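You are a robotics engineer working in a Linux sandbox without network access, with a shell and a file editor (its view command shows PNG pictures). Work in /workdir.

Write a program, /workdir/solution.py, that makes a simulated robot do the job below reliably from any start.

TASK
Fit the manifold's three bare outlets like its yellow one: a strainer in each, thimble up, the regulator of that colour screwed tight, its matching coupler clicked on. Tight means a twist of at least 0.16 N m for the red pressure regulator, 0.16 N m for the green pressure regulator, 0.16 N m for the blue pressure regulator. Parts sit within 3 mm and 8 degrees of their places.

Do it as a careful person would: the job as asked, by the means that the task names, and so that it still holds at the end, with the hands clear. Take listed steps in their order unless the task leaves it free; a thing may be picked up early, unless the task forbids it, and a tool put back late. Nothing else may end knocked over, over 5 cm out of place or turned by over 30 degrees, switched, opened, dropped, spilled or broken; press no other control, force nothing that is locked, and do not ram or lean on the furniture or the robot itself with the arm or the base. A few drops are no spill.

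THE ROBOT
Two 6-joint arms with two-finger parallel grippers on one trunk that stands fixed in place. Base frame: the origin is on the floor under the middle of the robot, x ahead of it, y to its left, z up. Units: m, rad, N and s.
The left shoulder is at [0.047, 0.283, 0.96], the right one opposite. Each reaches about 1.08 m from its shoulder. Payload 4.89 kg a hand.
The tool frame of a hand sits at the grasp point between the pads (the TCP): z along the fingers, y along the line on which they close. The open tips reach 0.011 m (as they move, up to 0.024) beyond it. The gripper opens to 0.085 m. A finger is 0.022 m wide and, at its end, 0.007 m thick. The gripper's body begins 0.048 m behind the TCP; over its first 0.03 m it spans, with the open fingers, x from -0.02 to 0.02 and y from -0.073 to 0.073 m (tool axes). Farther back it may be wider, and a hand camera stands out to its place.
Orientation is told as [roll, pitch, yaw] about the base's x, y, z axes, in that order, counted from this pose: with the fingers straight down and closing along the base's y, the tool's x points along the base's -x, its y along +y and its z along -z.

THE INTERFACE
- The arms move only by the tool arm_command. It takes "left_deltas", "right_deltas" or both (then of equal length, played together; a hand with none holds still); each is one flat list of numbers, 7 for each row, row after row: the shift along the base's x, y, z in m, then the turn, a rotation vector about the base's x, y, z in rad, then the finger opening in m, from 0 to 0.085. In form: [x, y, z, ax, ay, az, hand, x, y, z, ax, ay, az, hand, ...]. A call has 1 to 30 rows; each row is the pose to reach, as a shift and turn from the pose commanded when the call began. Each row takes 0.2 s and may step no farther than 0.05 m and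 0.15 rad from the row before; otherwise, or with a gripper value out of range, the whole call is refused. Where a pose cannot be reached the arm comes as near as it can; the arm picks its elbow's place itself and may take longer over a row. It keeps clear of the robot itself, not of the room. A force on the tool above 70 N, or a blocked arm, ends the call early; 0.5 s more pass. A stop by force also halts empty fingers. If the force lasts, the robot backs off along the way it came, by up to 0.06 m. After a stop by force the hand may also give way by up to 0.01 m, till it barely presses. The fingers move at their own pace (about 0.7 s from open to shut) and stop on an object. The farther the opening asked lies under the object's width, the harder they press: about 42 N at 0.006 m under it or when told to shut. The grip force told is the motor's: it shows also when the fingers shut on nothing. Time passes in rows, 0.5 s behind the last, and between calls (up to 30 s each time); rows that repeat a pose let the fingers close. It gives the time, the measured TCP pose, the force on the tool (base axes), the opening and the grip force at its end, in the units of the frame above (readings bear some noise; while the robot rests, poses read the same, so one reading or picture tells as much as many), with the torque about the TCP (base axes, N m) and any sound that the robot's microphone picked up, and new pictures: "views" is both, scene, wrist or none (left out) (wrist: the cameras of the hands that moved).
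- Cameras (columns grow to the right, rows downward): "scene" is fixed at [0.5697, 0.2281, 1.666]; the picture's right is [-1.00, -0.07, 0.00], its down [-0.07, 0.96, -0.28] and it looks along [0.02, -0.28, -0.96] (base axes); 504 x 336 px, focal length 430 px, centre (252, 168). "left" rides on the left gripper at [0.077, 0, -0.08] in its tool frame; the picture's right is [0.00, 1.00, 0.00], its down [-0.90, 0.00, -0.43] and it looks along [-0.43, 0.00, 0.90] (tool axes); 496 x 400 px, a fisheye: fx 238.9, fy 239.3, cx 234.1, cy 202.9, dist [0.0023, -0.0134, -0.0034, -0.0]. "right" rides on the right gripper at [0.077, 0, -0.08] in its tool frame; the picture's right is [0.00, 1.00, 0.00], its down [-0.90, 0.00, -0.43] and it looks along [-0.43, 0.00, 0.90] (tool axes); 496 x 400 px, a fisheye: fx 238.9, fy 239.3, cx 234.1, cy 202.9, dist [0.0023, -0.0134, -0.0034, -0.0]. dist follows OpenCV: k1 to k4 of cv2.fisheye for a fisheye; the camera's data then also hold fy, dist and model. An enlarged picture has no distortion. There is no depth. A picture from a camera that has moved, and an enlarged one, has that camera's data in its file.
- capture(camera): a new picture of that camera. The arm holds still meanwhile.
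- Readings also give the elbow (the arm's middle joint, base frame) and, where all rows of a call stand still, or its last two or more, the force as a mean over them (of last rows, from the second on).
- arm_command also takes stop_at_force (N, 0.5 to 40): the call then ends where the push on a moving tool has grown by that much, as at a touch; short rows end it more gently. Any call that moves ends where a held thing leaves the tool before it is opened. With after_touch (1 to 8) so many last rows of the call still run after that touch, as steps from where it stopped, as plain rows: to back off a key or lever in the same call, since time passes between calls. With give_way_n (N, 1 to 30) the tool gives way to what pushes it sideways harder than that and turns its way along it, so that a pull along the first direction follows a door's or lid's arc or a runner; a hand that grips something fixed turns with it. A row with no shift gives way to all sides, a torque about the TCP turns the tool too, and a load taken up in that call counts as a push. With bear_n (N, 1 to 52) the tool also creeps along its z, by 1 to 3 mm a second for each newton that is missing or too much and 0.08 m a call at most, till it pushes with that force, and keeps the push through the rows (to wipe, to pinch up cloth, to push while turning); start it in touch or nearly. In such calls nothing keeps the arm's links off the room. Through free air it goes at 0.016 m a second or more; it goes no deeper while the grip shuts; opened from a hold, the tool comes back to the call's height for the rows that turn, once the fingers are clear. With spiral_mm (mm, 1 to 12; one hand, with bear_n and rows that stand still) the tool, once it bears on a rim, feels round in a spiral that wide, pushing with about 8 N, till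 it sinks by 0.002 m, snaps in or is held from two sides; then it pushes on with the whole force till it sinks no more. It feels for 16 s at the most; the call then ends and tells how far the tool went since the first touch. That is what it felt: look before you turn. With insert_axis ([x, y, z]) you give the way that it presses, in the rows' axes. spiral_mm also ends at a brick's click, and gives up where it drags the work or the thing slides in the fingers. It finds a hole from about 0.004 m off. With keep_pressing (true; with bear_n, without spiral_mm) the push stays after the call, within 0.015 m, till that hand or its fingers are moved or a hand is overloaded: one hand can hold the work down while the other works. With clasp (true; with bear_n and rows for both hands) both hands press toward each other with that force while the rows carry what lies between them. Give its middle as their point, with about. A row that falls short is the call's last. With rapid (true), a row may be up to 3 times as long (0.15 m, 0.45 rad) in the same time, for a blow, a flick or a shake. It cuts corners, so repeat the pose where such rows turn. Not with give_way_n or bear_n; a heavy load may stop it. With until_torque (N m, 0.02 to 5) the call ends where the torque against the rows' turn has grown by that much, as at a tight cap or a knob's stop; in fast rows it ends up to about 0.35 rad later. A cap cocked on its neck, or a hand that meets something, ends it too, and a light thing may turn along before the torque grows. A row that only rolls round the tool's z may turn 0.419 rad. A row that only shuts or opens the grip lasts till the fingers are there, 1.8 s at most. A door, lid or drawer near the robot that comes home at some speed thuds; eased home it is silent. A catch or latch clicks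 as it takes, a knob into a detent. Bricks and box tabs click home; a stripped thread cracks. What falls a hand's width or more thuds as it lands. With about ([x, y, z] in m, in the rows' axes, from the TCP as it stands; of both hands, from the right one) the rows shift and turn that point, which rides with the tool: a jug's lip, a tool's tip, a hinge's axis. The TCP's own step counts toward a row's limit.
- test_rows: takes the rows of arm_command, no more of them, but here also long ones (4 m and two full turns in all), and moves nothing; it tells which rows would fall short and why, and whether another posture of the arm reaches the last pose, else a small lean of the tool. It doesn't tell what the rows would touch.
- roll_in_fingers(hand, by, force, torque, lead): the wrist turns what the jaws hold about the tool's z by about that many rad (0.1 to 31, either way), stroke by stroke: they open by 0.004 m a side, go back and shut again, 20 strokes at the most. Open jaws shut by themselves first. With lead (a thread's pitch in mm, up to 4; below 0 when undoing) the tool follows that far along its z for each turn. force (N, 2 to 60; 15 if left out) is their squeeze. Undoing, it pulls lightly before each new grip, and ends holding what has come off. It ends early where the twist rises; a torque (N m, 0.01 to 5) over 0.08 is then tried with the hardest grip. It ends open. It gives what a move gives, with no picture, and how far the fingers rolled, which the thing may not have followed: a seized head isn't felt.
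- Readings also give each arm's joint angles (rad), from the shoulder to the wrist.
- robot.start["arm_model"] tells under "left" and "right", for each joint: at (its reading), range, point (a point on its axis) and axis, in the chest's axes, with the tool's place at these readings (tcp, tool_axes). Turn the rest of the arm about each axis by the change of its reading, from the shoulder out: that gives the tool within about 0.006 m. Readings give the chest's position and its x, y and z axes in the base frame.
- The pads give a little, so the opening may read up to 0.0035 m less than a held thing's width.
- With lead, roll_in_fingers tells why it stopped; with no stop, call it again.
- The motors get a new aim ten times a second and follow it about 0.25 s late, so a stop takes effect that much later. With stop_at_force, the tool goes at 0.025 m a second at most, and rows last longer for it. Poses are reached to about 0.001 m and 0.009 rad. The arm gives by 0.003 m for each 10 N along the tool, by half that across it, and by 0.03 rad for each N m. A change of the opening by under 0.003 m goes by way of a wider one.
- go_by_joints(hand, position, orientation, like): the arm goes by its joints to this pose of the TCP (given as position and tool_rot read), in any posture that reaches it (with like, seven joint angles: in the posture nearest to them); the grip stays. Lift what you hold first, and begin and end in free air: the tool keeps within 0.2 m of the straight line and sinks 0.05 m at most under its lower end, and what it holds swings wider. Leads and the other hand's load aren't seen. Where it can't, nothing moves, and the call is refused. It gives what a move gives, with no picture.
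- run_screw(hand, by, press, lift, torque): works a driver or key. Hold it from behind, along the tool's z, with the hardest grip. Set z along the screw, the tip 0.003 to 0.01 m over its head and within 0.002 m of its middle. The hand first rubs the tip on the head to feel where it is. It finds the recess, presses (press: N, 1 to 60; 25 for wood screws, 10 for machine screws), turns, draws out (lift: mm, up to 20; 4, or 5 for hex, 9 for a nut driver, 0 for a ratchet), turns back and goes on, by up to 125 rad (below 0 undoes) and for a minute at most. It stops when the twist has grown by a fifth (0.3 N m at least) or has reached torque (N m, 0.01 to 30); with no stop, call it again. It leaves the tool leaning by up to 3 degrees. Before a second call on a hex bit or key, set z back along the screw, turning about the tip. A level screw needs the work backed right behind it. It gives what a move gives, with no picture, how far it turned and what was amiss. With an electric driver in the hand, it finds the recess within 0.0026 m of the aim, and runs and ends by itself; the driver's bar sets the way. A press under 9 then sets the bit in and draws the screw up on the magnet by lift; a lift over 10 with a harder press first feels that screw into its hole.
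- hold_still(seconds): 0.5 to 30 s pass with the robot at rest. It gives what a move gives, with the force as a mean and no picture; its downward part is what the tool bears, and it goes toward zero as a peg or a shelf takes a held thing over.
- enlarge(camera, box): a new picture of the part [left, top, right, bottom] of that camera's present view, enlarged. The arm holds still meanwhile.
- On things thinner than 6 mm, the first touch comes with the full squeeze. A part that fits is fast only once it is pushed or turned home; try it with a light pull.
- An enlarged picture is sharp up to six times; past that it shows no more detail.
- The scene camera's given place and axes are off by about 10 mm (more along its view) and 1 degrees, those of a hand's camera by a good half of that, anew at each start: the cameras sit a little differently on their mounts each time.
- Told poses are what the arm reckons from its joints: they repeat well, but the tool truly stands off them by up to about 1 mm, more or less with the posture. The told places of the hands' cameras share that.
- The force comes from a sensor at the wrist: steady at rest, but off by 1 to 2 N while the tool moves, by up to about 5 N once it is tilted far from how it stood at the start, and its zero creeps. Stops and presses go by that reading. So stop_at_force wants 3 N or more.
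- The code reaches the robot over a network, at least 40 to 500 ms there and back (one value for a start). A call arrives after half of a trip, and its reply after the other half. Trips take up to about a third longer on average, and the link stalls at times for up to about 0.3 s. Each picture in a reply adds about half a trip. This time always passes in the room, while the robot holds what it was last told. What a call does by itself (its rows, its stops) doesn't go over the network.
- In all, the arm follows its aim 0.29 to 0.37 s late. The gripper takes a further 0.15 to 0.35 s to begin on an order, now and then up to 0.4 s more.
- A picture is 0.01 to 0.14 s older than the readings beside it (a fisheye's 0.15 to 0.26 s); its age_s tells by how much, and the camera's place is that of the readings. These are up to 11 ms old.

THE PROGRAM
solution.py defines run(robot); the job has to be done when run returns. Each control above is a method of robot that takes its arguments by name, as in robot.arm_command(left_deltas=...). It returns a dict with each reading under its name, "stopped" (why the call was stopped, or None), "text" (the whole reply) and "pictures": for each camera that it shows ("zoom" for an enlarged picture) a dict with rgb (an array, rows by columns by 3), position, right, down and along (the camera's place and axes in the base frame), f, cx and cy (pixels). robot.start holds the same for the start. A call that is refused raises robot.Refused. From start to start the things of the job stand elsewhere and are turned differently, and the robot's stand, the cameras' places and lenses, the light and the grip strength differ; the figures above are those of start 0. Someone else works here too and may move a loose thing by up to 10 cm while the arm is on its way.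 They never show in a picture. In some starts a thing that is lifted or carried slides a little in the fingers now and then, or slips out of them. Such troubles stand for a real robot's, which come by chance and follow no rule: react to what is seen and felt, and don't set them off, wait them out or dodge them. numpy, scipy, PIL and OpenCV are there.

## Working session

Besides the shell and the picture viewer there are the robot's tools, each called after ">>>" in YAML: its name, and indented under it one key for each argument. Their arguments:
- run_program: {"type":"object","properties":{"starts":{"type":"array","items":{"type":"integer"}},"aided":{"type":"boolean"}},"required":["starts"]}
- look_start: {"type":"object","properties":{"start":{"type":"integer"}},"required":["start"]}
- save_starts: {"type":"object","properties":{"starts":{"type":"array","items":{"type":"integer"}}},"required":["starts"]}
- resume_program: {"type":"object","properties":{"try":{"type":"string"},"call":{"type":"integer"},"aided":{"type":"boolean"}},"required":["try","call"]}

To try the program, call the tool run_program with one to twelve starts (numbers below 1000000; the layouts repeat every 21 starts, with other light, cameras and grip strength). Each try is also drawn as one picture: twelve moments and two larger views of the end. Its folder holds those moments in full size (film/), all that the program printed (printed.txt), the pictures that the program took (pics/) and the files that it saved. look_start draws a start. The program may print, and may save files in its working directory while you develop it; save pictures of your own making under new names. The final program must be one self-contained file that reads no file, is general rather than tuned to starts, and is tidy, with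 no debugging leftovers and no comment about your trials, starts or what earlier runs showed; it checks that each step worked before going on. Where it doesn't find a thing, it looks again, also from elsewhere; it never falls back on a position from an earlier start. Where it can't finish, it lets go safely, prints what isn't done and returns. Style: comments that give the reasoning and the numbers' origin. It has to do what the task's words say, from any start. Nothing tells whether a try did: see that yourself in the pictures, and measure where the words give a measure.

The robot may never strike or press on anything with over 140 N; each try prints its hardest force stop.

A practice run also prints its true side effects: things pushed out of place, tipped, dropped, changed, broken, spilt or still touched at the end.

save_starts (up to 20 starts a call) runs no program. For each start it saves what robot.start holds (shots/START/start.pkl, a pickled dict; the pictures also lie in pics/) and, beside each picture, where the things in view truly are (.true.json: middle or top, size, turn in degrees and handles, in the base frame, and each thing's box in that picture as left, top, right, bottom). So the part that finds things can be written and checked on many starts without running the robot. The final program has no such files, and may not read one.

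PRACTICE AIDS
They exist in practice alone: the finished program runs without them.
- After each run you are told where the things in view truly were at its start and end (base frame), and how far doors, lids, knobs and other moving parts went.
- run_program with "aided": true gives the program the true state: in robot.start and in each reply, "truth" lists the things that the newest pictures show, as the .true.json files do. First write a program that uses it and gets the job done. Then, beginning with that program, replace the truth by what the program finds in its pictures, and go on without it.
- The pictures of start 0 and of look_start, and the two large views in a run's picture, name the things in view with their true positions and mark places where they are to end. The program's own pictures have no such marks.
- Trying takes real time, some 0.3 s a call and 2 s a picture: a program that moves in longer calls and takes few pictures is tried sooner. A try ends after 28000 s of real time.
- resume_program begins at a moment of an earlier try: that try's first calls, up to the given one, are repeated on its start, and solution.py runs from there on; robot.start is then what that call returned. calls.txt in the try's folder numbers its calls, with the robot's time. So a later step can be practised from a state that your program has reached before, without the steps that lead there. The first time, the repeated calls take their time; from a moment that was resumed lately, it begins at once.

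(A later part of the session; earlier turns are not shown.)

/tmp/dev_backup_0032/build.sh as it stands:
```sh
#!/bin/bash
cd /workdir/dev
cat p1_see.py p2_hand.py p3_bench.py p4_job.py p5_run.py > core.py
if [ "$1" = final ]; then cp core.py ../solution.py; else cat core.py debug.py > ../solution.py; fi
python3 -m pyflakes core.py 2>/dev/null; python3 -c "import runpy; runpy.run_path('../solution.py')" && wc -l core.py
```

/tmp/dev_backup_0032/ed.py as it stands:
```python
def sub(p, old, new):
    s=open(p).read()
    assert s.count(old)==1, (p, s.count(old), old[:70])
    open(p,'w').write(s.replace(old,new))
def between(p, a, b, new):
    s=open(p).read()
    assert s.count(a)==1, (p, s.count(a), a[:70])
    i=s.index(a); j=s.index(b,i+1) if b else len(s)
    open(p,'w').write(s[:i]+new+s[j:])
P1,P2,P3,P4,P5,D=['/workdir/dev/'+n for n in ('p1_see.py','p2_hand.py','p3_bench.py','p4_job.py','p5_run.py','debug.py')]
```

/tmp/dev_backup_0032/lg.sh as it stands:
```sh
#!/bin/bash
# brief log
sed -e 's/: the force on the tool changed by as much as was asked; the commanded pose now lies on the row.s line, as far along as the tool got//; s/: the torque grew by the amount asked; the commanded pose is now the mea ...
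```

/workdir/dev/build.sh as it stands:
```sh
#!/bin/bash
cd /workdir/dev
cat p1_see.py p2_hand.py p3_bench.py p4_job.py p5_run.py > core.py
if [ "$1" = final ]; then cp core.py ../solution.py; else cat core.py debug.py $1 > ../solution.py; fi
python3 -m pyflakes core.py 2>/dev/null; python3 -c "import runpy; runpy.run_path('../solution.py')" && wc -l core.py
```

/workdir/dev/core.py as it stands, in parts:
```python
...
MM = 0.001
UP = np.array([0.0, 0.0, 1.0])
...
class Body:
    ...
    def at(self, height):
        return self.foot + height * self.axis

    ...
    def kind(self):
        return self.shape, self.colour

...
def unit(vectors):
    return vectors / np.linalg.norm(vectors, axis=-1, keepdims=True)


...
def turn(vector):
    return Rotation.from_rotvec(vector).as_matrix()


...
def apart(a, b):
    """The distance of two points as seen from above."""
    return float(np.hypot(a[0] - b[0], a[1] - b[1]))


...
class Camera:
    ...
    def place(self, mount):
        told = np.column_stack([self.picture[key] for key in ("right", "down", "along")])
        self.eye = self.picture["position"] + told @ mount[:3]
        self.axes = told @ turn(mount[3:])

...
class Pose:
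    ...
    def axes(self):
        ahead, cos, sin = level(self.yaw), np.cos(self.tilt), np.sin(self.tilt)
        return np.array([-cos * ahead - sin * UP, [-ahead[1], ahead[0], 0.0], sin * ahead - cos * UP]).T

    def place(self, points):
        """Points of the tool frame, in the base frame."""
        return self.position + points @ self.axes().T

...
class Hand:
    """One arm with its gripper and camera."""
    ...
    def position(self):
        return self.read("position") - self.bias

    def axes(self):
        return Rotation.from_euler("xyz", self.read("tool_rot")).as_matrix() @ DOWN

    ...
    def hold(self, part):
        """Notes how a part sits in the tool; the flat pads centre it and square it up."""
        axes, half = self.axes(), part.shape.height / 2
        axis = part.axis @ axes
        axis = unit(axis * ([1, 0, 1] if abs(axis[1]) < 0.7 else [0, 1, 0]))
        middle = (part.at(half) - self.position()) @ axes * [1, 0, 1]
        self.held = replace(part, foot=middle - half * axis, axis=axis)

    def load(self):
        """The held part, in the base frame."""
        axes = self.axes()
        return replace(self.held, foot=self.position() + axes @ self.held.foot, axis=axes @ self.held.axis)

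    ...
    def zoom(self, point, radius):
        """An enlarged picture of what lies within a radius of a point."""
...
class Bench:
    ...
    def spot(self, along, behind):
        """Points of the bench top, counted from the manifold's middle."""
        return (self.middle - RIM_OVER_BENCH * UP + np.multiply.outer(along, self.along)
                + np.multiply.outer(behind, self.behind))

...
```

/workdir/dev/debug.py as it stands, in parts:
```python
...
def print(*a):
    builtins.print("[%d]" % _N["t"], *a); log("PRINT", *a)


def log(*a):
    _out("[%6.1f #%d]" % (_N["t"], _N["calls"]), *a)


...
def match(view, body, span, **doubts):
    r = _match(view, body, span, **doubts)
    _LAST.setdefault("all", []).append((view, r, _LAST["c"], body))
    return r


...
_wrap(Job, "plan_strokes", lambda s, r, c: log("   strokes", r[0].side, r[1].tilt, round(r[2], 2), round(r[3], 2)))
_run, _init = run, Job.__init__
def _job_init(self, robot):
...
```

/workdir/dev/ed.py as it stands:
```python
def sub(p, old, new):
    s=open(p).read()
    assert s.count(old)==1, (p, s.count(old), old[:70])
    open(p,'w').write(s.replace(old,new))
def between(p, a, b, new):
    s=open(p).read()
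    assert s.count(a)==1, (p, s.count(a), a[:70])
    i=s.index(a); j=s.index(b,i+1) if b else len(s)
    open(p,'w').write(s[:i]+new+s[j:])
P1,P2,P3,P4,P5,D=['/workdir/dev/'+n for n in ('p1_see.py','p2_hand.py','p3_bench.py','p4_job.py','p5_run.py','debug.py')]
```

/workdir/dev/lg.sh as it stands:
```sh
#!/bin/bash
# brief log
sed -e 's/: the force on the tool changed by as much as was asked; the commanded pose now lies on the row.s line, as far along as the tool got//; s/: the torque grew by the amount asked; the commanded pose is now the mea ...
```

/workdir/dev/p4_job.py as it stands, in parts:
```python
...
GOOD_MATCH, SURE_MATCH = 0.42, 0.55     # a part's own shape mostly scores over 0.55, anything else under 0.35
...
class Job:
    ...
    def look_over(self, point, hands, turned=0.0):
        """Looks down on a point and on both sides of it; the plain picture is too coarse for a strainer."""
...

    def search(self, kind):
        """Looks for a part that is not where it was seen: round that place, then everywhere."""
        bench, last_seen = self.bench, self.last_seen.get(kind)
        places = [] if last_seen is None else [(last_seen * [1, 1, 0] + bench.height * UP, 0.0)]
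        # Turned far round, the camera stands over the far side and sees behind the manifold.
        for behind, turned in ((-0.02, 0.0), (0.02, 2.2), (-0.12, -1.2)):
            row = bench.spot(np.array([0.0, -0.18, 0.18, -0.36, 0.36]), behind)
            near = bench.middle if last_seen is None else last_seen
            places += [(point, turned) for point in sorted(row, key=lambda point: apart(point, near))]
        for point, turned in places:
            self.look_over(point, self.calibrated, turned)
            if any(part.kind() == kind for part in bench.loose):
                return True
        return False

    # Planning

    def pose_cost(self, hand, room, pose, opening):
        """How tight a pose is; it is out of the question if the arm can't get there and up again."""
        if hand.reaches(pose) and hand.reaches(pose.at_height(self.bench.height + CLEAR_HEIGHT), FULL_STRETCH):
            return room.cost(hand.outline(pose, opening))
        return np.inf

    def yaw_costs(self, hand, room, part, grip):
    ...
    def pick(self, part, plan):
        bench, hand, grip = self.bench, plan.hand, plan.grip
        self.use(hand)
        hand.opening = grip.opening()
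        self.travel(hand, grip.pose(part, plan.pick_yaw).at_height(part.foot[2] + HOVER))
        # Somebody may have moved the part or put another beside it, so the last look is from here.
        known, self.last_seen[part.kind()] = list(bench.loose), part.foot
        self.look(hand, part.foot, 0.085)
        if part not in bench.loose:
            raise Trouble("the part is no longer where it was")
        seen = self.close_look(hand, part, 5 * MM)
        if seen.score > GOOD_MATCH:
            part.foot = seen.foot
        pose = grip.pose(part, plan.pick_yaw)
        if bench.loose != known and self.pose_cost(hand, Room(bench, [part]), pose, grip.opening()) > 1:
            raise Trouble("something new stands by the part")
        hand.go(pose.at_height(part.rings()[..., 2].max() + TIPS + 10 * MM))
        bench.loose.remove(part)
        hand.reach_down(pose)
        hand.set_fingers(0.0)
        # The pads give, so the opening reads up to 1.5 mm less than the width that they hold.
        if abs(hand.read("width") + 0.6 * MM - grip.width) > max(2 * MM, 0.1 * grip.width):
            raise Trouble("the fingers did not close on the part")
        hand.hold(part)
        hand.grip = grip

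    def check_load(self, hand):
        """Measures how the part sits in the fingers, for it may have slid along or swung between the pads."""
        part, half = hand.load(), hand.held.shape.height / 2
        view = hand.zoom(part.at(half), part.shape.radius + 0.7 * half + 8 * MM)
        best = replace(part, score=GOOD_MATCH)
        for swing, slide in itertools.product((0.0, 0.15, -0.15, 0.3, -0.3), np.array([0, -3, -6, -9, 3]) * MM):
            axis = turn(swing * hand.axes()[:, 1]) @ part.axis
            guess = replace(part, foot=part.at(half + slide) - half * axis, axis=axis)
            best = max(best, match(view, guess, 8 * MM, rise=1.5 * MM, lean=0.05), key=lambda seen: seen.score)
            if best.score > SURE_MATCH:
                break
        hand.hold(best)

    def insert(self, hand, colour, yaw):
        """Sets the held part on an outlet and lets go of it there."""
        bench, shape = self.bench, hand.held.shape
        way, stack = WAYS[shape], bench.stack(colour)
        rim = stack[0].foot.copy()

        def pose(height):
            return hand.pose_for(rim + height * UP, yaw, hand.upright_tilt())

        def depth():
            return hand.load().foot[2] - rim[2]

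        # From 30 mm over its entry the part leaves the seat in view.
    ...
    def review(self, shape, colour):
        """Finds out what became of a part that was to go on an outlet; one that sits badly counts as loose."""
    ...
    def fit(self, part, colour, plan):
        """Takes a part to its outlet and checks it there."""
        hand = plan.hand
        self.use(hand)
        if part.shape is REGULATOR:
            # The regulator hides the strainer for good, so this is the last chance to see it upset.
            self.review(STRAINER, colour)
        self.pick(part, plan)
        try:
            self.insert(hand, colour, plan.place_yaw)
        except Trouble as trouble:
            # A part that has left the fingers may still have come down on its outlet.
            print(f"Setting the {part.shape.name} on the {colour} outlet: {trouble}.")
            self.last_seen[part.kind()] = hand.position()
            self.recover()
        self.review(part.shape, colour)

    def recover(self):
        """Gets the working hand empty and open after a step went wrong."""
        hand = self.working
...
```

```bash
cd /workdir; dev/lg.sh 025_start38 | awk -F'[][]' '$2+0>97 && $2+0<114' | cut -c1-330;  dev/lg.sh 025_start23 | awk -F'[][]' '($2+0>123 && $2+0<168) || ($2+0>244 && $2+0<475)' | cut -c1-260
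```

```text
[  97.8 #74] look left rr(745,-180); bc(696,-268); rc(685,67); rs(701,-33); br(837,12); gr(830,-66); gc(830,-156); rs(696,258)
[  97.8 #75]    close pic 75 red strainer [696.2 257.9 721. ] ax s0.75 c0.89 d[-0.1  0.3 -0. ]
[ 102.1 #77]     {'saf': 6} -> None [0.696, 0.2591, 0.7536] F [0.88, -0.35, 0.17] T [0.02, 0.09, 0.04] w 0.024
[ 104.1 #78]    held [-0.7495  0.     32.7887] [-0.003 -0.    -1.   ] w 0.0131 26.5
[ 104.1 #78] == insert ['left', 'red', -0.52]
[ 108.5 #79] == check_load ['left']
[ 108.5 #80]    check_load pic 80 red strainer [775.1  26.5 819.3] ax[ 0.01 -0.02  1.  ] s0.70 c0.89 d[-0.3  0.7  0.6]
[ 108.5 #80]    held [-0.0913  0.     32.2261] [-0.0181 -0.     -0.9998] w 0.0131
[ 108.5 #81]    close pic 81 red outlet [775.3  25.8 788.1] ax s0.85 c0.97 d[0.  0.5 0.1]
[ 110.4 #82]    settled [-0.3352  0.0726  0.8353 -1.2566  1.8146 -2.038 ]
[ 111.8 #83]     {'saf': 6} -> stopped in row 4 [0.7755, 0.0264, 0.8198] F [-0.5, 0.4, 1.2] T [-0.02, 0.15, 0.01] w 0.0131
[ 113.0 #84]     {'saf': 6} -> stopped in row 3 [0.7754, 0.0264, 0.8195] F [-0.5, -0.3, 0.1] T [0.06, 0.03, 0.02] w 0.0131
[ 123.6 #86] look left gc(853,-185); bc(886,-36); rc(769,-26); br(939,174); gr(872,198); rs(813,296); rr(747,94)
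[ 123.6 #87]    close pic 87 red strainer [812.5 295.4 721.6] ax s0.83 c0.90 d[-0.  -0.3  0. ]
[ 127.6 #89]     {'saf': 6} -> None [0.8057, 0.2969, 0.7562] F [0.31, 0.28, 0.79] T [-0.05, 0.06, -0.02] w 0.0232
[ 129.3 #90]    held [ 3.9809  0.     36.0602] [-0.3022 -0.     -0.9532] w 0.0132 19.5
[ 129.3 #90] == insert ['left', 'red', 0.12]
[ 133.8 #91] == check_load ['left']
[ 133.8 #92]    check_load pic 92 red strainer [925.9  23.8 820.3] ax[-0.14 -0.01  0.99] s0.55 c0.75 d[-1.4 -0.9  5.1] | red strainer [927.   23.9 818.4] ax[-0.02  0.01  1.  ] s0.55 c0.75 d[-0.4 -0.8  0.2] | red strainer [927.1  23.9 818.2] ax[-0.02  0.01  1. 
[ 133.8 #92]    held [ 3.1505 -0.     33.9656] [-0.1666  0.     -0.986 ] w 0.0132
[ 133.8 #93]    close pic 93 red outlet [925.1  24.3 789.1] ax s0.85 c0.97 d[-0.5 -0.8  0.5]
[ 139.9 #96]    settled [-0.0895  0.1847  0.138  -0.204   1.6032  3.093 ]
[ 141.3 #97]     {'saf': 6} -> stopped in row 4 [0.9229, 0.0255, 0.8199] F [0.3, -0.5, 0.9] T [0.07, 0.03, 0.01] w 0.0132
[ 142.5 #98]     {'saf': 6} -> stopped in row 3 [0.9227, 0.0256, 0.8194] F [-0.9, 0.4, 0.9] T [-0.06, 0.01, 0.0] w 0.0132
[ 159.8 #99]     {'bear_n': 8, 'spiral_mm': 4, 'insert_axis': [0, 0, -1]} -> None [0.9181, 0.0253, 0.8138] F [0.41, -0.18, 8.53] T [0.21, 0.31, 0.03] w 0.0132 ['the left tool went since the first touch: [-0.0042, -0.0004, -0.005]']
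[ 159.8 #99]    let go at red strainer [920.7  24.3 780.7] ax s0.55 F [ 0.41 -0.18  8.53]
[ 161.9 #100] == review ['strainer', 'red']
[ 165.3 #103]    close pic 103 red strainer [925.3  24.6 783.5] ax[0.03 0.   1.  ] s0.54 c0.66 d[-0.3 -0.5  0. ]
[ 165.3 #103] == search [(<<run_path>.Shape object at 0x7f2e28e60590>, 'red')]
[ 167.3 #104] TROUBLE in search the left hand did not get there (out of reach)
[ 167.3 #104] PRINT The strainer for the green outlet: the left hand did not get there (out of reach).
[ 167.3 #104] == recover
[ 244.6 #166] == review ['regulator', 'red']
[ 246.9 #168]    close pic 168 red regulator [925.1  25.  783.4] ax s0.77 c0.95 d[-0.5 -0.1 -0. ]
[ 246.9 #168] == screw ['red']
[ 246.9 #168]    strokes right 0.4 1.18 -0.13
[ 249.2 #170]    close pic 170 red regulator [925.2  25.2 782.9] ax s0.75 c0.95 d[ 0.1  0.1 -0.5]
[ 252.9 #171]     {'saf': 6} -> None [0.9172, 0.021, 0.8281] F [-0.8, 0.49, -0.47] T [-0.07, -0.13, -0.08] w 0.0415
[ 381.0 #222]     {'rapid': False, 'until_torque': 0.1} -> stopped in row 12 [0.9153, 0.0266, 0.8204] F [-5.92, 6.03, 0.8] T [0.01, -0.13, -0.02] w 0.0315
-0.02 -0.02 -0.03 -0.01 -0.04 [ 442.4 #250]     {'rapid': False, 'until_torque': 0.1} -> stopped in row 9 [0.9167, 0.0237, 0.8202] F [-0.1, 0.8, -0.9] T [0.09, -0.13, -0.07] w 0.0315
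0.07 0.09 0.04 0.09 0.13 0.18 0.21 0.20 0.21 0.20 0.20 0.23 0.26 0.28 0.23 0.28 0.34 [ 473.6 #273]    close pic 273 red regulator [924.7  25.5 778.4] ax s0.74 c0.94 d[-0.9  0.4 -0. ]
[ 473.6 #274]    close pic 274 red regulator [922.2  25.3 783.4] ax[-0.03  0.02  1.  ] s0.42 c0.92 d[-3.4  0.2  0. ]
[ 473.6 #274] === FIT green regulator [871.8 197.5 721.6] ax s0.81 -> green left cost 3.0 h18 tilt 0.40 aside 0 yaws -0.00 -0.92
```

```bash
cd /workdir; cat > dev/ins.py <<'E'
import re,sys,numpy as np
np.set_printoptions(suppress=True,precision=1,floatmode='fixed',sign='+')
V=lambda s:np.array(s.split(),float)
for run in sys.argv[1:]:
    rows=[];cur=None
    for l in open(f'/workdir/runs/{run}/log.txt'):
        m=re.search(r"== insert \['(\w+)', '(\w+)', (?:np.float64\()?([-\d.e]+)",l)
        if m: cur=dict(side=m[1],yaw=float(m[3]),feels=0,sp='');rows.append(cur);continue
        if cur is None: continue
        m=re.search(r"check_load pic \d+ (\w+) (\w+) \[([^\]]*)\] ax(\[[^\]]*\])? s([\d.]+) c[\d.]+ d\[([^\]]*)\]",l)
        if m and 'shape' not in cur: cur.update(shape=m[2],s=float(m[5]),d=V(m[6]))
        m=re.search(r"close pic \d+ \w+ \w+ \[([^\]]*)\] ax(\[[^\]]*\])? s([\d.]+) c[\d.]+ d\[([^\]]*)\]",l)
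        if m and 'o' not in cur: cur['o']=V(m[4])
        if 'stop_at_force' in l: cur['feels']+=1
        if 'spiral' in l: cur['sp']='SPIRAL'
        if 'let go' in l or 'TROUBLE' in l: cur=None
    out=[]
    for side in ('left','right'):
        s=''
        for r in rows:
            if r['side']==side and 'o' in r:
                y=np.array([-np.sin(r['yaw']),np.cos(r['yaw']),0]); x=np.array([np.cos(r['yaw']),np.sin(r['yaw']),0])
                s+=" %s%+.1f/%+.1f%s"%(r['shape'][0],r['d']@y,r['o']@y,'!'*(r['feels']-1)+r['sp'])
        if s: out.append(side[0].upper()+s)
    print(run[-7:],' '.join(out))
E
python3 dev/ins.py $(ls runs | grep -E "^02[25]")
```

```text
start11 L s+0.8/-0.3!SPIRAL r+0.2/-0.4 r+0.1/-0.5 r+0.3/-0.1 c+0.1/-1.0 c+0.1/-0.2 c+0.4/-0.1! R s+0.7/-0.0! s+0.4/+0.2!SPIRAL
start13 L s-0.5/+0.0 s+0.1/-0.2 s+0.3/+0.0! r-0.2/-0.1 r-0.2/-0.2 r+0.1/-0.1 c+0.4/-0.1 c+0.3/-0.2 c+0.3/-0.3!
_start3 L s-0.9/-0.4! s-1.9/-0.7 s-0.5/-0.2 r-0.6/-0.4 r-0.7/-0.3 c-0.4/-0.3 c-0.6/-0.5 R r-0.8/-0.1 c-0.7/+0.4
_start5 L s-0.2/+0.0 r+0.5/+0.2 r+0.6/+0.1! c-0.3/-0.3 c-0.5/-0.5 R s-0.7/-0.0!SPIRAL s-0.3/-0.0 r+0.3/-0.1 c-0.1/-0.1
_start7 L s+1.2/+0.5 R s+0.1/+0.0 s-0.2/+0.1 r+0.4/+0.2 r+0.0/+0.2 r+0.1/+0.0 c+0.3/-0.6 c+0.4/-0.0 c+0.1/-0.4
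_start9 L r-0.5/-0.3 r-0.2/-0.4 r-0.4/-0.1 c-0.3/-0.7 c-0.5/-0.2 R s-0.4/-0.3 s-0.7/-0.3 s-0.9/-0.5 c-1.1/-0.3
start14 L s-0.1/-0.0 r+0.4/+0.2 r-0.4/+0.1 c-0.6/-0.4 R s-1.9/-0.3! s-2.0/-0.3 r-0.8/-0.3 c-1.0/-1.2 c-0.7/+0.1
start15 L c+0.6/+0.4 R s-0.2/-0.2 s+0.2/-0.3 s-0.2/-0.4! r-0.2/-0.3 r+0.1/-0.4 r+0.2/-0.6 c+0.1/-0.1 c-0.3/-0.4
start19 L s+1.3/+0.4 s+1.3/+0.1 r+0.2/+0.1 c+0.3/-0.3 R s+0.3/-0.1! r-0.4/-0.2 r+0.1/+0.2 c-0.0/-0.0 c+0.1/-1.0
start20 R s-0.3/+0.1 s+1.0/+0.2! s+0.1/-0.0 r+0.3/+0.1 r+0.6/+0.1 r+0.2/+0.2 c-0.2/-0.2 c+0.0/+0.0 c+0.2/-0.3
start21 L s+0.7/+0.1 s+0.7/-0.0!SPIRAL s+0.8/-0.0 r+0.2/-0.3 r+0.4/-0.3 r+0.3/+0.3 R c+0.7/-0.2 c+0.6/+0.2 c+0.9/-0.2
start23 L s-0.7/-0.7!SPIRAL r-0.4/-0.5 R s-1.0/+0.0!SPIRAL s+0.5/+0.2! r-0.0/+0.2 r-0.2/-0.1 c+0.1/-0.1 c-0.2/-0.5 c+0.2/+0.3
start27 R s+0.2/+0.0 s+0.3/+0.3 s-0.3/+0.2!SPIRAL r+0.1/+0.2 r+0.5/+0.6 r+0.4/+0.6 c+0.4/-0.2 c+0.4/+0.1 c+0.1/-0.3
start29 L r+0.0/-0.4 c-0.1/+0.1 R s+0.5/+0.0! s+0.5/+0.2!SPIRAL s+0.8/-0.0 r+0.4/+0.2 r+0.5/-0.1 c+0.3/-0.0 c+0.3/+0.3
start37 L s+0.7/-0.3 s+0.4/-0.2 s+0.7/-0.3 r+0.6/-0.1 r+0.3/-0.1 r+0.2/+0.1 c+0.1/-0.4 c+0.4/-0.1 c+0.4/-0.1
start38 L s+0.2/+0.4 s+0.5/+0.4!SPIRAL R s+0.2/+0.5 s+0.3/+0.3 r+0.1/+0.3 r+0.0/+0.2 r+0.1/-0.1 c+0.1/-0.3 c+0.2/+0.1 c+0.2/+0.1!
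```

```bash
cd /workdir; cat > dev/ins2.py <<'E'
import re,sys,numpy as np
np.set_printoptions(suppress=True,precision=1,floatmode='fixed',sign='+')
V=lambda s:np.array(s.replace(',',' ').split(),float)
for run in sys.argv[1:]:
    cur=None;h=None
    for l in open(f'/workdir/runs/{run}/log.txt'):
        m=re.search(r"   held \[([^\]]*)\] \[([^\]]*)\]",l)
        if m:
            h=V(m[1]),V(m[2])
            if cur is not None: cur['h1']=h
        m=re.search(r"== insert \['(\w+)', '(\w+)', (?:np.float64\()?([-\d.e]+)",l)
        if m: cur=dict(side=m[1],yaw=float(m[3]),f=[],sp=None,h0=h);continue
        if cur is None: continue
        m=re.search(r"check_load pic \d+ (\w+) (\w+) \[([^\]]*)\] ax(\[[^\]]*\])? s([\d.]+) c[\d.]+ d\[([^\]]*)\]",l)
        if m and 'shape' not in cur: cur.update(shape=m[2],s=float(m[5]),d=V(m[6]))
        m=re.search(r"close pic \d+ \w+ \w+ \[([^\]]*)\] ax(\[[^\]]*\])? s([\d.]+) c[\d.]+ d\[([^\]]*)\]",l)
        if m and 'o' not in cur: cur['o']=V(m[1])
        m=re.search(r"\] \[([^\]]*)\] F \[([^\]]*)\]",l)
        if 'stop_at_force' in l: cur['f'].append(V(m[1])*1000)
        if 'spiral' in l: cur['sp']=V(m[1])*1000; cur['F']=V(m[2])
        m=re.search(r"let go at \w+ \w+ \[([^\]]*)\]",l)
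        if m:
            if cur.get('shape')=='strainer':
                R=np.array([[np.cos(cur['yaw']),np.sin(cur['yaw']),0],[-np.sin(cur['yaw']),np.cos(cur['yaw']),0],[0,0,1]])
                e=R@(V(m[1])-cur['o'])
                print(run[-7:],cur['side'][0],'s%.2f'%cur['s'],'held x %+.1f>%+.1f z %.1f>%.1f ax %+.2f>%+.2f'%(cur['h0'][0][0],cur['h1'][0][0],cur['h0'][0][2],cur['h1'][0][2],cur['h0'][1][0],cur['h1'][1][0]),'n',len(cur['f']),'end',e, *(('SP',R@(cur['sp']-cur['f'][0]),R@cur['F']) if cur['sp'] is not None else ()))
            cur=None
        if 'TROUBLE' in l: cur=None
E
python3 dev/ins2.py $(ls runs | grep -E "^02[25]")
```

```text
start11 r s0.61 held x +0.2>+0.4 z 33.1>30.9 ax -0.00>+0.02 n 2 end [-0.0 +0.2 -3.4]
start11 r s0.66 held x -0.4>+0.0 z 33.6>32.5 ax +0.00>-0.01 n 2 end [-0.0 -0.9 -4.7] SP [-0.7 -1.7 -4.2] [+0.0 -0.4 +7.4]
start11 l s0.66 held x -0.4>+0.4 z 33.2>32.5 ax +0.00>+0.00 n 2 end [-1.1 -0.0 -4.4] SP [-1.8 +0.4 -4.2] [-1.7 -0.1 +6.8]
start13 l s0.70 held x +0.1>+0.2 z 33.2>32.6 ax -0.00>+0.00 n 1 end [+0.5 -0.4 -4.8]
start13 l s0.62 held x +0.2>-0.2 z 33.1>32.6 ax +0.00>+0.02 n 1 end [+0.5 +0.1 -4.7]
start13 l s0.69 held x +0.2>+1.0 z 33.0>32.0 ax -0.00>-0.00 n 2 end [-0.4 +0.0 -4.0]
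_start3 l s0.48 held x +0.3>+0.2 z 32.9>32.0 ax +0.00>+0.02 n 2 end [-0.3 +0.3 -4.6]
_start3 l s0.63 held x -0.9>-1.0 z 33.0>32.3 ax +0.00>-0.01 n 1 end [-0.2 +0.3 -4.8]
_start3 l s0.60 held x -4.7>-3.9 z 34.6>34.5 ax -0.10>-0.20 n 1 end [+0.5 -0.2 -5.3]
_start5 r s0.74 held x -0.2>+1.2 z 33.3>31.3 ax +0.00>+0.01 n 2 end [-1.5 -0.1 -4.0] SP [-1.3 -0.3 -5.1] [-1.6 -0.3 +7.2]
_start5 r s0.52 held x +0.6>+0.1 z 32.8>32.3 ax +0.01>+0.02 n 1 end [+0.1 +0.2 -4.3]
_start5 l s0.66 held x +0.8>+0.3 z 34.6>34.5 ax -0.09>-0.08 n 1 end [-0.0 +0.2 -5.1]
_start7 l s0.76 held x +0.1>+0.2 z 33.2>32.3 ax -0.01>-0.01 n 1 end [-0.4 +0.0 -4.7]
_start7 r s0.61 held x +0.4>-0.0 z 33.1>32.3 ax -0.00>+0.01 n 1 end [+0.2 +0.7 -4.5]
_start7 r s0.56 held x -0.0>-0.9 z 33.1>32.0 ax -0.01>+0.01 n 1 end [-0.0 -0.3 -5.2]
_start9 r s0.55 held x -0.8>-0.9 z 33.3>32.1 ax +0.01>+0.02 n 1 end [+0.2 +0.1 -4.4]
_start9 r s0.48 held x -0.2>-0.6 z 32.9>31.7 ax +0.01>+0.03 n 1 end [-0.3 -0.1 -4.5]
_start9 r s0.52 held x +0.2>-0.8 z 34.2>34.1 ax -0.10>-0.08 n 1 end [+0.8 +0.3 -5.6]
start14 r s0.57 held x +0.0>+0.8 z 33.5>32.3 ax +0.00>-0.00 n 2 end [-0.6 +0.6 -4.6]
start14 r s0.57 held x +0.7>+1.2 z 34.5>33.4 ax -0.10>-0.10 n 1 end [-0.7 +0.4 -4.3]
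start14 l s0.57 held x -0.0>+1.1 z 33.9>32.8 ax -0.01>-0.01 n 1 end [-0.3 +0.4 -3.8]
start15 r s0.61 held x -0.1>-0.1 z 33.1>33.2 ax -0.01>+0.01 n 1 end [+0.1 -0.0 -5.1]
start15 r s0.55 held x +0.2>-0.3 z 32.6>32.3 ax -0.00>+0.01 n 1 end [+0.1 +0.5 -4.5]
start15 r s0.65 held x +1.1>+0.9 z 34.7>34.4 ax -0.10>-0.08 n 2 end [+0.3 -0.4 -5.3]
start19 r s0.56 held x -0.2>+0.5 z 33.1>30.7 ax -0.00>+0.02 n 2 end [-0.4 -0.2 -3.0]
start19 l s0.68 held x -0.4>+0.6 z 32.7>31.3 ax +0.00>+0.00 n 1 end [+0.1 -0.1 -4.2]
start19 l s0.72 held x -0.2>-0.3 z 32.9>32.3 ax +0.00>-0.01 n 1 end [-0.0 +0.2 -4.5]
start20 r s0.60 held x +0.0>-0.6 z 33.1>33.1 ax +0.00>+0.01 n 1 end [-0.0 +0.1 -5.2]
start20 r s0.68 held x +0.1>-0.2 z 33.0>32.4 ax -0.00>+0.01 n 2 end [+0.4 +0.3 -4.2]
start20 r s0.73 held x -0.5>+0.3 z 32.9>32.4 ax +0.00>-0.01 n 1 end [+0.3 -0.3 -4.4]
start21 l s0.56 held x -0.4>-0.9 z 32.6>32.5 ax +0.01>+0.02 n 1 end [+0.4 -0.3 -5.4]
start21 l s0.66 held x +0.4>+1.4 z 33.7>32.5 ax +0.00>-0.01 n 2 end [-0.2 -1.0 -4.7] SP [-0.2 -1.2 -4.6] [-0.7 -1.0 +7.7]
start21 l s0.53 held x -5.5>-5.5 z 34.1>32.6 ax -0.09>-0.06 n 1 end [-0.6 -0.4 -4.1]
start23 r s0.59 held x +1.0>+2.7 z 33.9>30.7 ax -0.10>-0.09 n 2 end [-2.6 -0.4 -4.9] SP [-2.7 -0.8 -7.9] [-1.4 -0.1 +7.5]
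start23 l s0.55 held x +4.0>+3.2 z 36.1>34.0 ax -0.30>-0.17 n 2 end [-4.4 +0.6 -8.4] SP [-4.8 +0.4 -6.1] [+0.4 -0.2 +8.5]
start23 r s0.60 held x +2.3>+1.5 z 34.3>35.2 ax -0.20>-0.18 n 2 end [+0.8 +0.0 -6.3]
start27 r s0.67 held x +0.1>+0.7 z 33.0>31.7 ax +0.00>-0.00 n 1 end [+0.1 -0.1 -4.2]
start27 r s0.59 held x +0.5>+0.5 z 32.7>32.5 ax +0.01>+0.02 n 1 end [-0.0 +0.1 -5.2]
start27 r s0.65 held x +0.1>+0.8 z 32.8>30.5 ax +0.00>+0.01 n 2 end [-0.8 +0.3 -2.7] SP [-0.1 +0.4 -4.3] [-2.6 -0.2 +7.0]
start29 r s0.57 held x +0.2>+0.5 z 33.3>31.8 ax +0.00>+0.03 n 2 end [-0.1 +0.3 -3.8]
start29 r s0.61 held x +0.5>+1.2 z 32.8>30.8 ax +0.00>+0.00 n 2 end [-0.6 -1.1 -4.1] SP [-0.5 -1.2 -4.5] [-0.6 -0.3 +7.0]
start29 r s0.60 held x +1.1>+0.5 z 34.3>33.6 ax -0.11>-0.08 n 1 end [+0.1 -0.1 -4.7]
start37 l s0.69 held x -0.2>+0.3 z 33.1>32.6 ax -0.00>+0.01 n 1 end [-0.1 +0.2 -4.3]
start37 l s0.56 held x +0.1>+0.0 z 32.8>32.4 ax +0.00>+0.02 n 1 end [+0.4 -0.1 -4.8]
start37 l s0.55 held x -0.6>-0.5 z 32.7>32.0 ax -0.00>+0.01 n 1 end [-0.5 -0.1 -4.4]
start38 l s0.62 held x +0.2>+0.2 z 32.6>32.4 ax +0.00>+0.02 n 1 end [+0.7 -0.1 -4.8]
start38 l s0.70 held x -0.7>-0.1 z 32.8>32.2 ax -0.00>-0.02 n 2 end [-1.8 -0.1 -4.0] SP [-1.9 +0.1 -3.7] [-2.1 -1.0 +7.1]
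start38 r s0.55 held x +0.4>+0.0 z 33.1>31.7 ax +0.00>+0.02 n 1 end [+0.1 +0.2 -4.3]
start38 r s0.63 held x -0.8>-0.4 z 33.5>31.9 ax +0.10>+0.20 n 1 end [-0.2 -0.4 -5.6]
```

```bash
cd /workdir; cat > dev/ins3.py <<'E'
import re,sys,numpy as np,os
np.set_printoptions(suppress=True,precision=1,floatmode='fixed',sign='+')
V=lambda s:np.array(s.replace(',',' ').split(),float)
tot=0
for run in sys.argv[1:]:
    h=None;last=None
    if not os.path.exists(f'/workdir/runs/{run}/log.txt'): continue
    for l in open(f'/workdir/runs/{run}/log.txt'):
        m=re.search(r"check_load pic (\d+) (\w+) (\w+) \[([^\]]*)\] ax(\[[^\]]*\])? s([\d.]+)",l)
        if m: last=m
        if '== pick' in l: last=None
        if '== insert' in l: st='ins'
        if '== put_down' in l: st='put'
        m=re.search(r"   held \[([^\]]*)\] \[([^\]]*)\]",l)
        if m:
            n=V(m[1]),V(m[2])
            if last and h is not None:
                tot+=1
                a0,a1=np.arctan2(h[1][0],-h[1][2]),np.arctan2(n[1][0],-n[1][2])
                if np.linalg.norm(n[0]-h[0])>3 or abs(a1-a0)>0.06:
                    print(run,last[1],st,last[3],'s',last[6],'foot',h[0],'d',n[0]-h[0],'angle %+.2f d %+.2f'%(a0,a1-a0))
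            h=n
print(tot)
E
python3 dev/ins3.py $(ls runs | grep -E "^0(1[2-9]|2[0-5])")
```

```text
022_start11 130 ins regulator s 0.69 foot [ +1.3  +0.0 +42.0] d [-0.2 +0.0 +5.5] angle +0.00 d -0.00
022_start3 100 ins strainer s 0.60 foot [ -4.7  +0.0 +34.6] d [+0.8 +0.0 -0.1] angle -0.10 d -0.10
022_start5 171 ins regulator s 0.43 foot [ +2.7  +0.0 +43.1] d [-2.1 +0.0 +4.3] angle -0.10 d -0.03
023_start8 89 ins strainer s 0.69 foot [ +1.3  +0.0 +33.5] d [+0.6 -0.0 +4.1] angle -0.10 d +0.01
024_start16 123 put strainer s 0.46 foot [-20.7  +0.0 +17.4] d [+2.0 -0.0 +1.4] angle +1.71 d -0.21
024_start6 117 put strainer s 0.66 foot [ +0.3 +11.0 +20.3] d [-0.5 +0.0 +0.3] angle +3.14 d -6.28
024_start6 132 put strainer s 0.43 foot [-21.2  -0.0 +19.1] d [-2.2 +0.0 -0.4] angle +1.62 d -0.13
024_start6 182 put strainer s 0.46 foot [-20.9  -0.0 +17.8] d [+1.6 +0.0 +0.1] angle +1.63 d -0.14
024_start6 212 put strainer s 0.61 foot [ +0.2 +11.0 +20.7] d [+0.0 +0.0 +0.3] angle -3.14 d +6.28
024_start6 227 put strainer s 0.44 foot [-21.3  +0.0 +17.4] d [+2.0 +0.0 +1.2] angle +1.67 d -0.16
024_start6 242 ins strainer s 0.59 foot [ -0.2  +0.0 +32.8] d [+1.3 +0.0 -3.6] angle -0.00 d +0.02
024_start6 273 ins strainer s 0.63 foot [ +0.2  +0.0 +33.0] d [+3.5 +0.0 -7.6] angle -0.00 d +0.08
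024_start6 279 ins strainer s 0.56 foot [ +3.8  +0.0 +25.4] d [-3.7 +0.0 +5.4] angle +0.08 d -0.03
024_start6 551 put coupler s 0.59 foot [+14.5  -0.0 +16.9] d [-2.4 +0.0 +1.6] angle -1.78 d +0.11
024_start6 610 put coupler s 0.56 foot [-15.1  +0.0 +24.1] d [-0.0 -0.0 +2.7] angle +1.31 d -0.09
024_start8 118 put strainer s 0.74 foot [ -0.3 +11.0 +19.7] d [-1.1 +0.0 +0.4] angle -3.14 d +6.28
024_start8 133 put strainer s 0.59 foot [-20.6  +0.0 +17.8] d [+0.2 -0.0 +1.6] angle +1.69 d -0.18
024_start8 162 ins regulator s 0.71 foot [ +0.5  +0.0 +42.8] d [-0.3 +0.0 +4.8] angle -0.00 d +0.00
024_start8 273 ins regulator s 0.77 foot [ +0.1  +0.0 +41.9] d [+4.2 +0.0 -0.3] angle +0.01 d -0.15
024_start8 423 ins regulator s 0.74 foot [ -0.4  -0.0 +43.5] d [-2.0 +0.0 -1.0] angle -0.00 d +0.07
024_start8 430 put regulator s 0.68 foot [ -2.5  +0.0 +42.5] d [-1.1 +0.0 -3.8] angle +0.07 d -0.04
024_start8 445 ins regulator s 0.76 foot [ -0.5  +0.0 +41.9] d [-0.6 -0.0 -3.7] angle +0.01 d -0.00
024_start8 522 ins regulator s 0.75 foot [ +0.1  +0.0 +42.2] d [-1.1 -0.0 -5.0] angle -0.00 d -0.01
025_start14 116 ins regulator s 0.68 foot [ +1.2  -0.0 +43.4] d [ +0.5  +0.0 +11.1] angle -0.10 d +0.01
025_start23 67 ins strainer s 0.59 foot [ +1.0  +0.0 +33.9] d [+1.7 -0.0 -3.1] angle -0.10 d +0.01
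025_start23 92 ins strainer s 0.55 foot [ +4.0  +0.0 +36.1] d [-0.8 -0.0 -2.1] angle -0.31 d +0.14
025_start38 116 ins strainer s 0.63 foot [ -0.8  -0.0 +33.5] d [+0.3 +0.0 -1.6] angle +0.10 d +0.10
235
```

```bash
cd /workdir/dev; python3 - <<'E'
from ed import *
between(P4,"    def check_load(self, hand):","    def insert(self",'''    def check_load(self, hand):
        """Measures how the part sits in the fingers, for it may have slid down or swung between the pads."""
        part, shape = hand.load(), hand.held.shape
        half = shape.height / 2
        view = hand.zoom(part.at(half), shape.radius + 0.7 * half + 8 * MM)

        def likelihood(seen):
            # Little shows of a part's lean, so a swing has to fit clearly better than none.
            return seen.score - 0.5 * np.linalg.norm(seen.axis - part.axis)

        best = replace(part, score=0.8 * GOOD_MATCH)
        for swing, slide in itertools.product((0.0, 0.15, -0.15, 0.3, -0.3), np.array([0, 3, 6, 9, 12, -3]) * MM):
            axis = turn(swing * hand.axes()[:, 1]) @ part.axis
            guess = replace(part, foot=part.at(half) - half * axis - slide * UP, axis=axis)
            best = max(best, match(view, guess, 8 * MM, rise=1.5 * MM, lean=0.05), key=likelihood)
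            if best.score > SURE_MATCH:
                break
        # One picture tells distance to 1.5 mm, while the grip's level place was known to 0.3 mm.
        # So the part is taken to be where its line of sight passes under that place.
        middle = best.at(shape.paint_height)
        sight, back = unit(middle - view.eye), part.at(shape.paint_height) - middle
        farther = back[:2] @ sight[:2] / (sight[:2] @ sight[:2] + (0.3 / 1.5) ** 2)
        hand.hold(replace(best, foot=best.foot + farther * sight))

''')
sub(P4,"""        known, self.last_seen[part.kind()] = list(bench.loose), part.foot
""","""        known, self.last_seen[part] = list(bench.loose), part.foot
""")
sub(P4,"""            self.last_seen[part.kind()] = hand.position()
""","""            self.last_seen[part] = hand.position()
""")
sub(P4,"""        self.review(part.shape, colour)

    def recover""","""        self.review(part.shape, colour)
        del self.last_seen[part]

    def recover""")
between(P4,"    def search(self, kind):","    # Planning",'''    def search(self, kind):
        """Looks for a part that is not where it was seen: round that place, then everywhere."""
        bench = self.bench
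        clues = [np.r_[place[:2], bench.height] for part, place in self.last_seen.items() if part.kind() == kind]
        near, places = (clues or [bench.middle])[-1], [(clue, 0.0) for clue in clues[:-3:-1]]
        # Turned far round, the camera stands over the far side and sees behind the manifold.
        for behind, turned in ((-0.02, 0.0), (0.02, 2.2), (-0.12, -1.2)):
            row = bench.spot(np.array([0.0, -0.18, 0.18, -0.36, 0.36]), behind)
            places += [(point, turned) for point in sorted(row, key=lambda point: apart(point, near))]
        for point, turned in places:
            self.look_over(point, self.calibrated, turned)
            if any(part.kind() == kind for part in bench.loose):
                return True
        return False

''')
sub(D,"_run, _init = run","""_go = Hand.go
def _go2(self, *goals):
    start = self.pose()
    try: return _go(self, *goals)
    except Trouble:
        log("GO FAILED from", start, "goals", goals, "now", self.pose(), self.reply["text"]); raise
Hand.go = _go2
_run, _init = run""")
E
./build.sh
```

```text
1589 core.py
```

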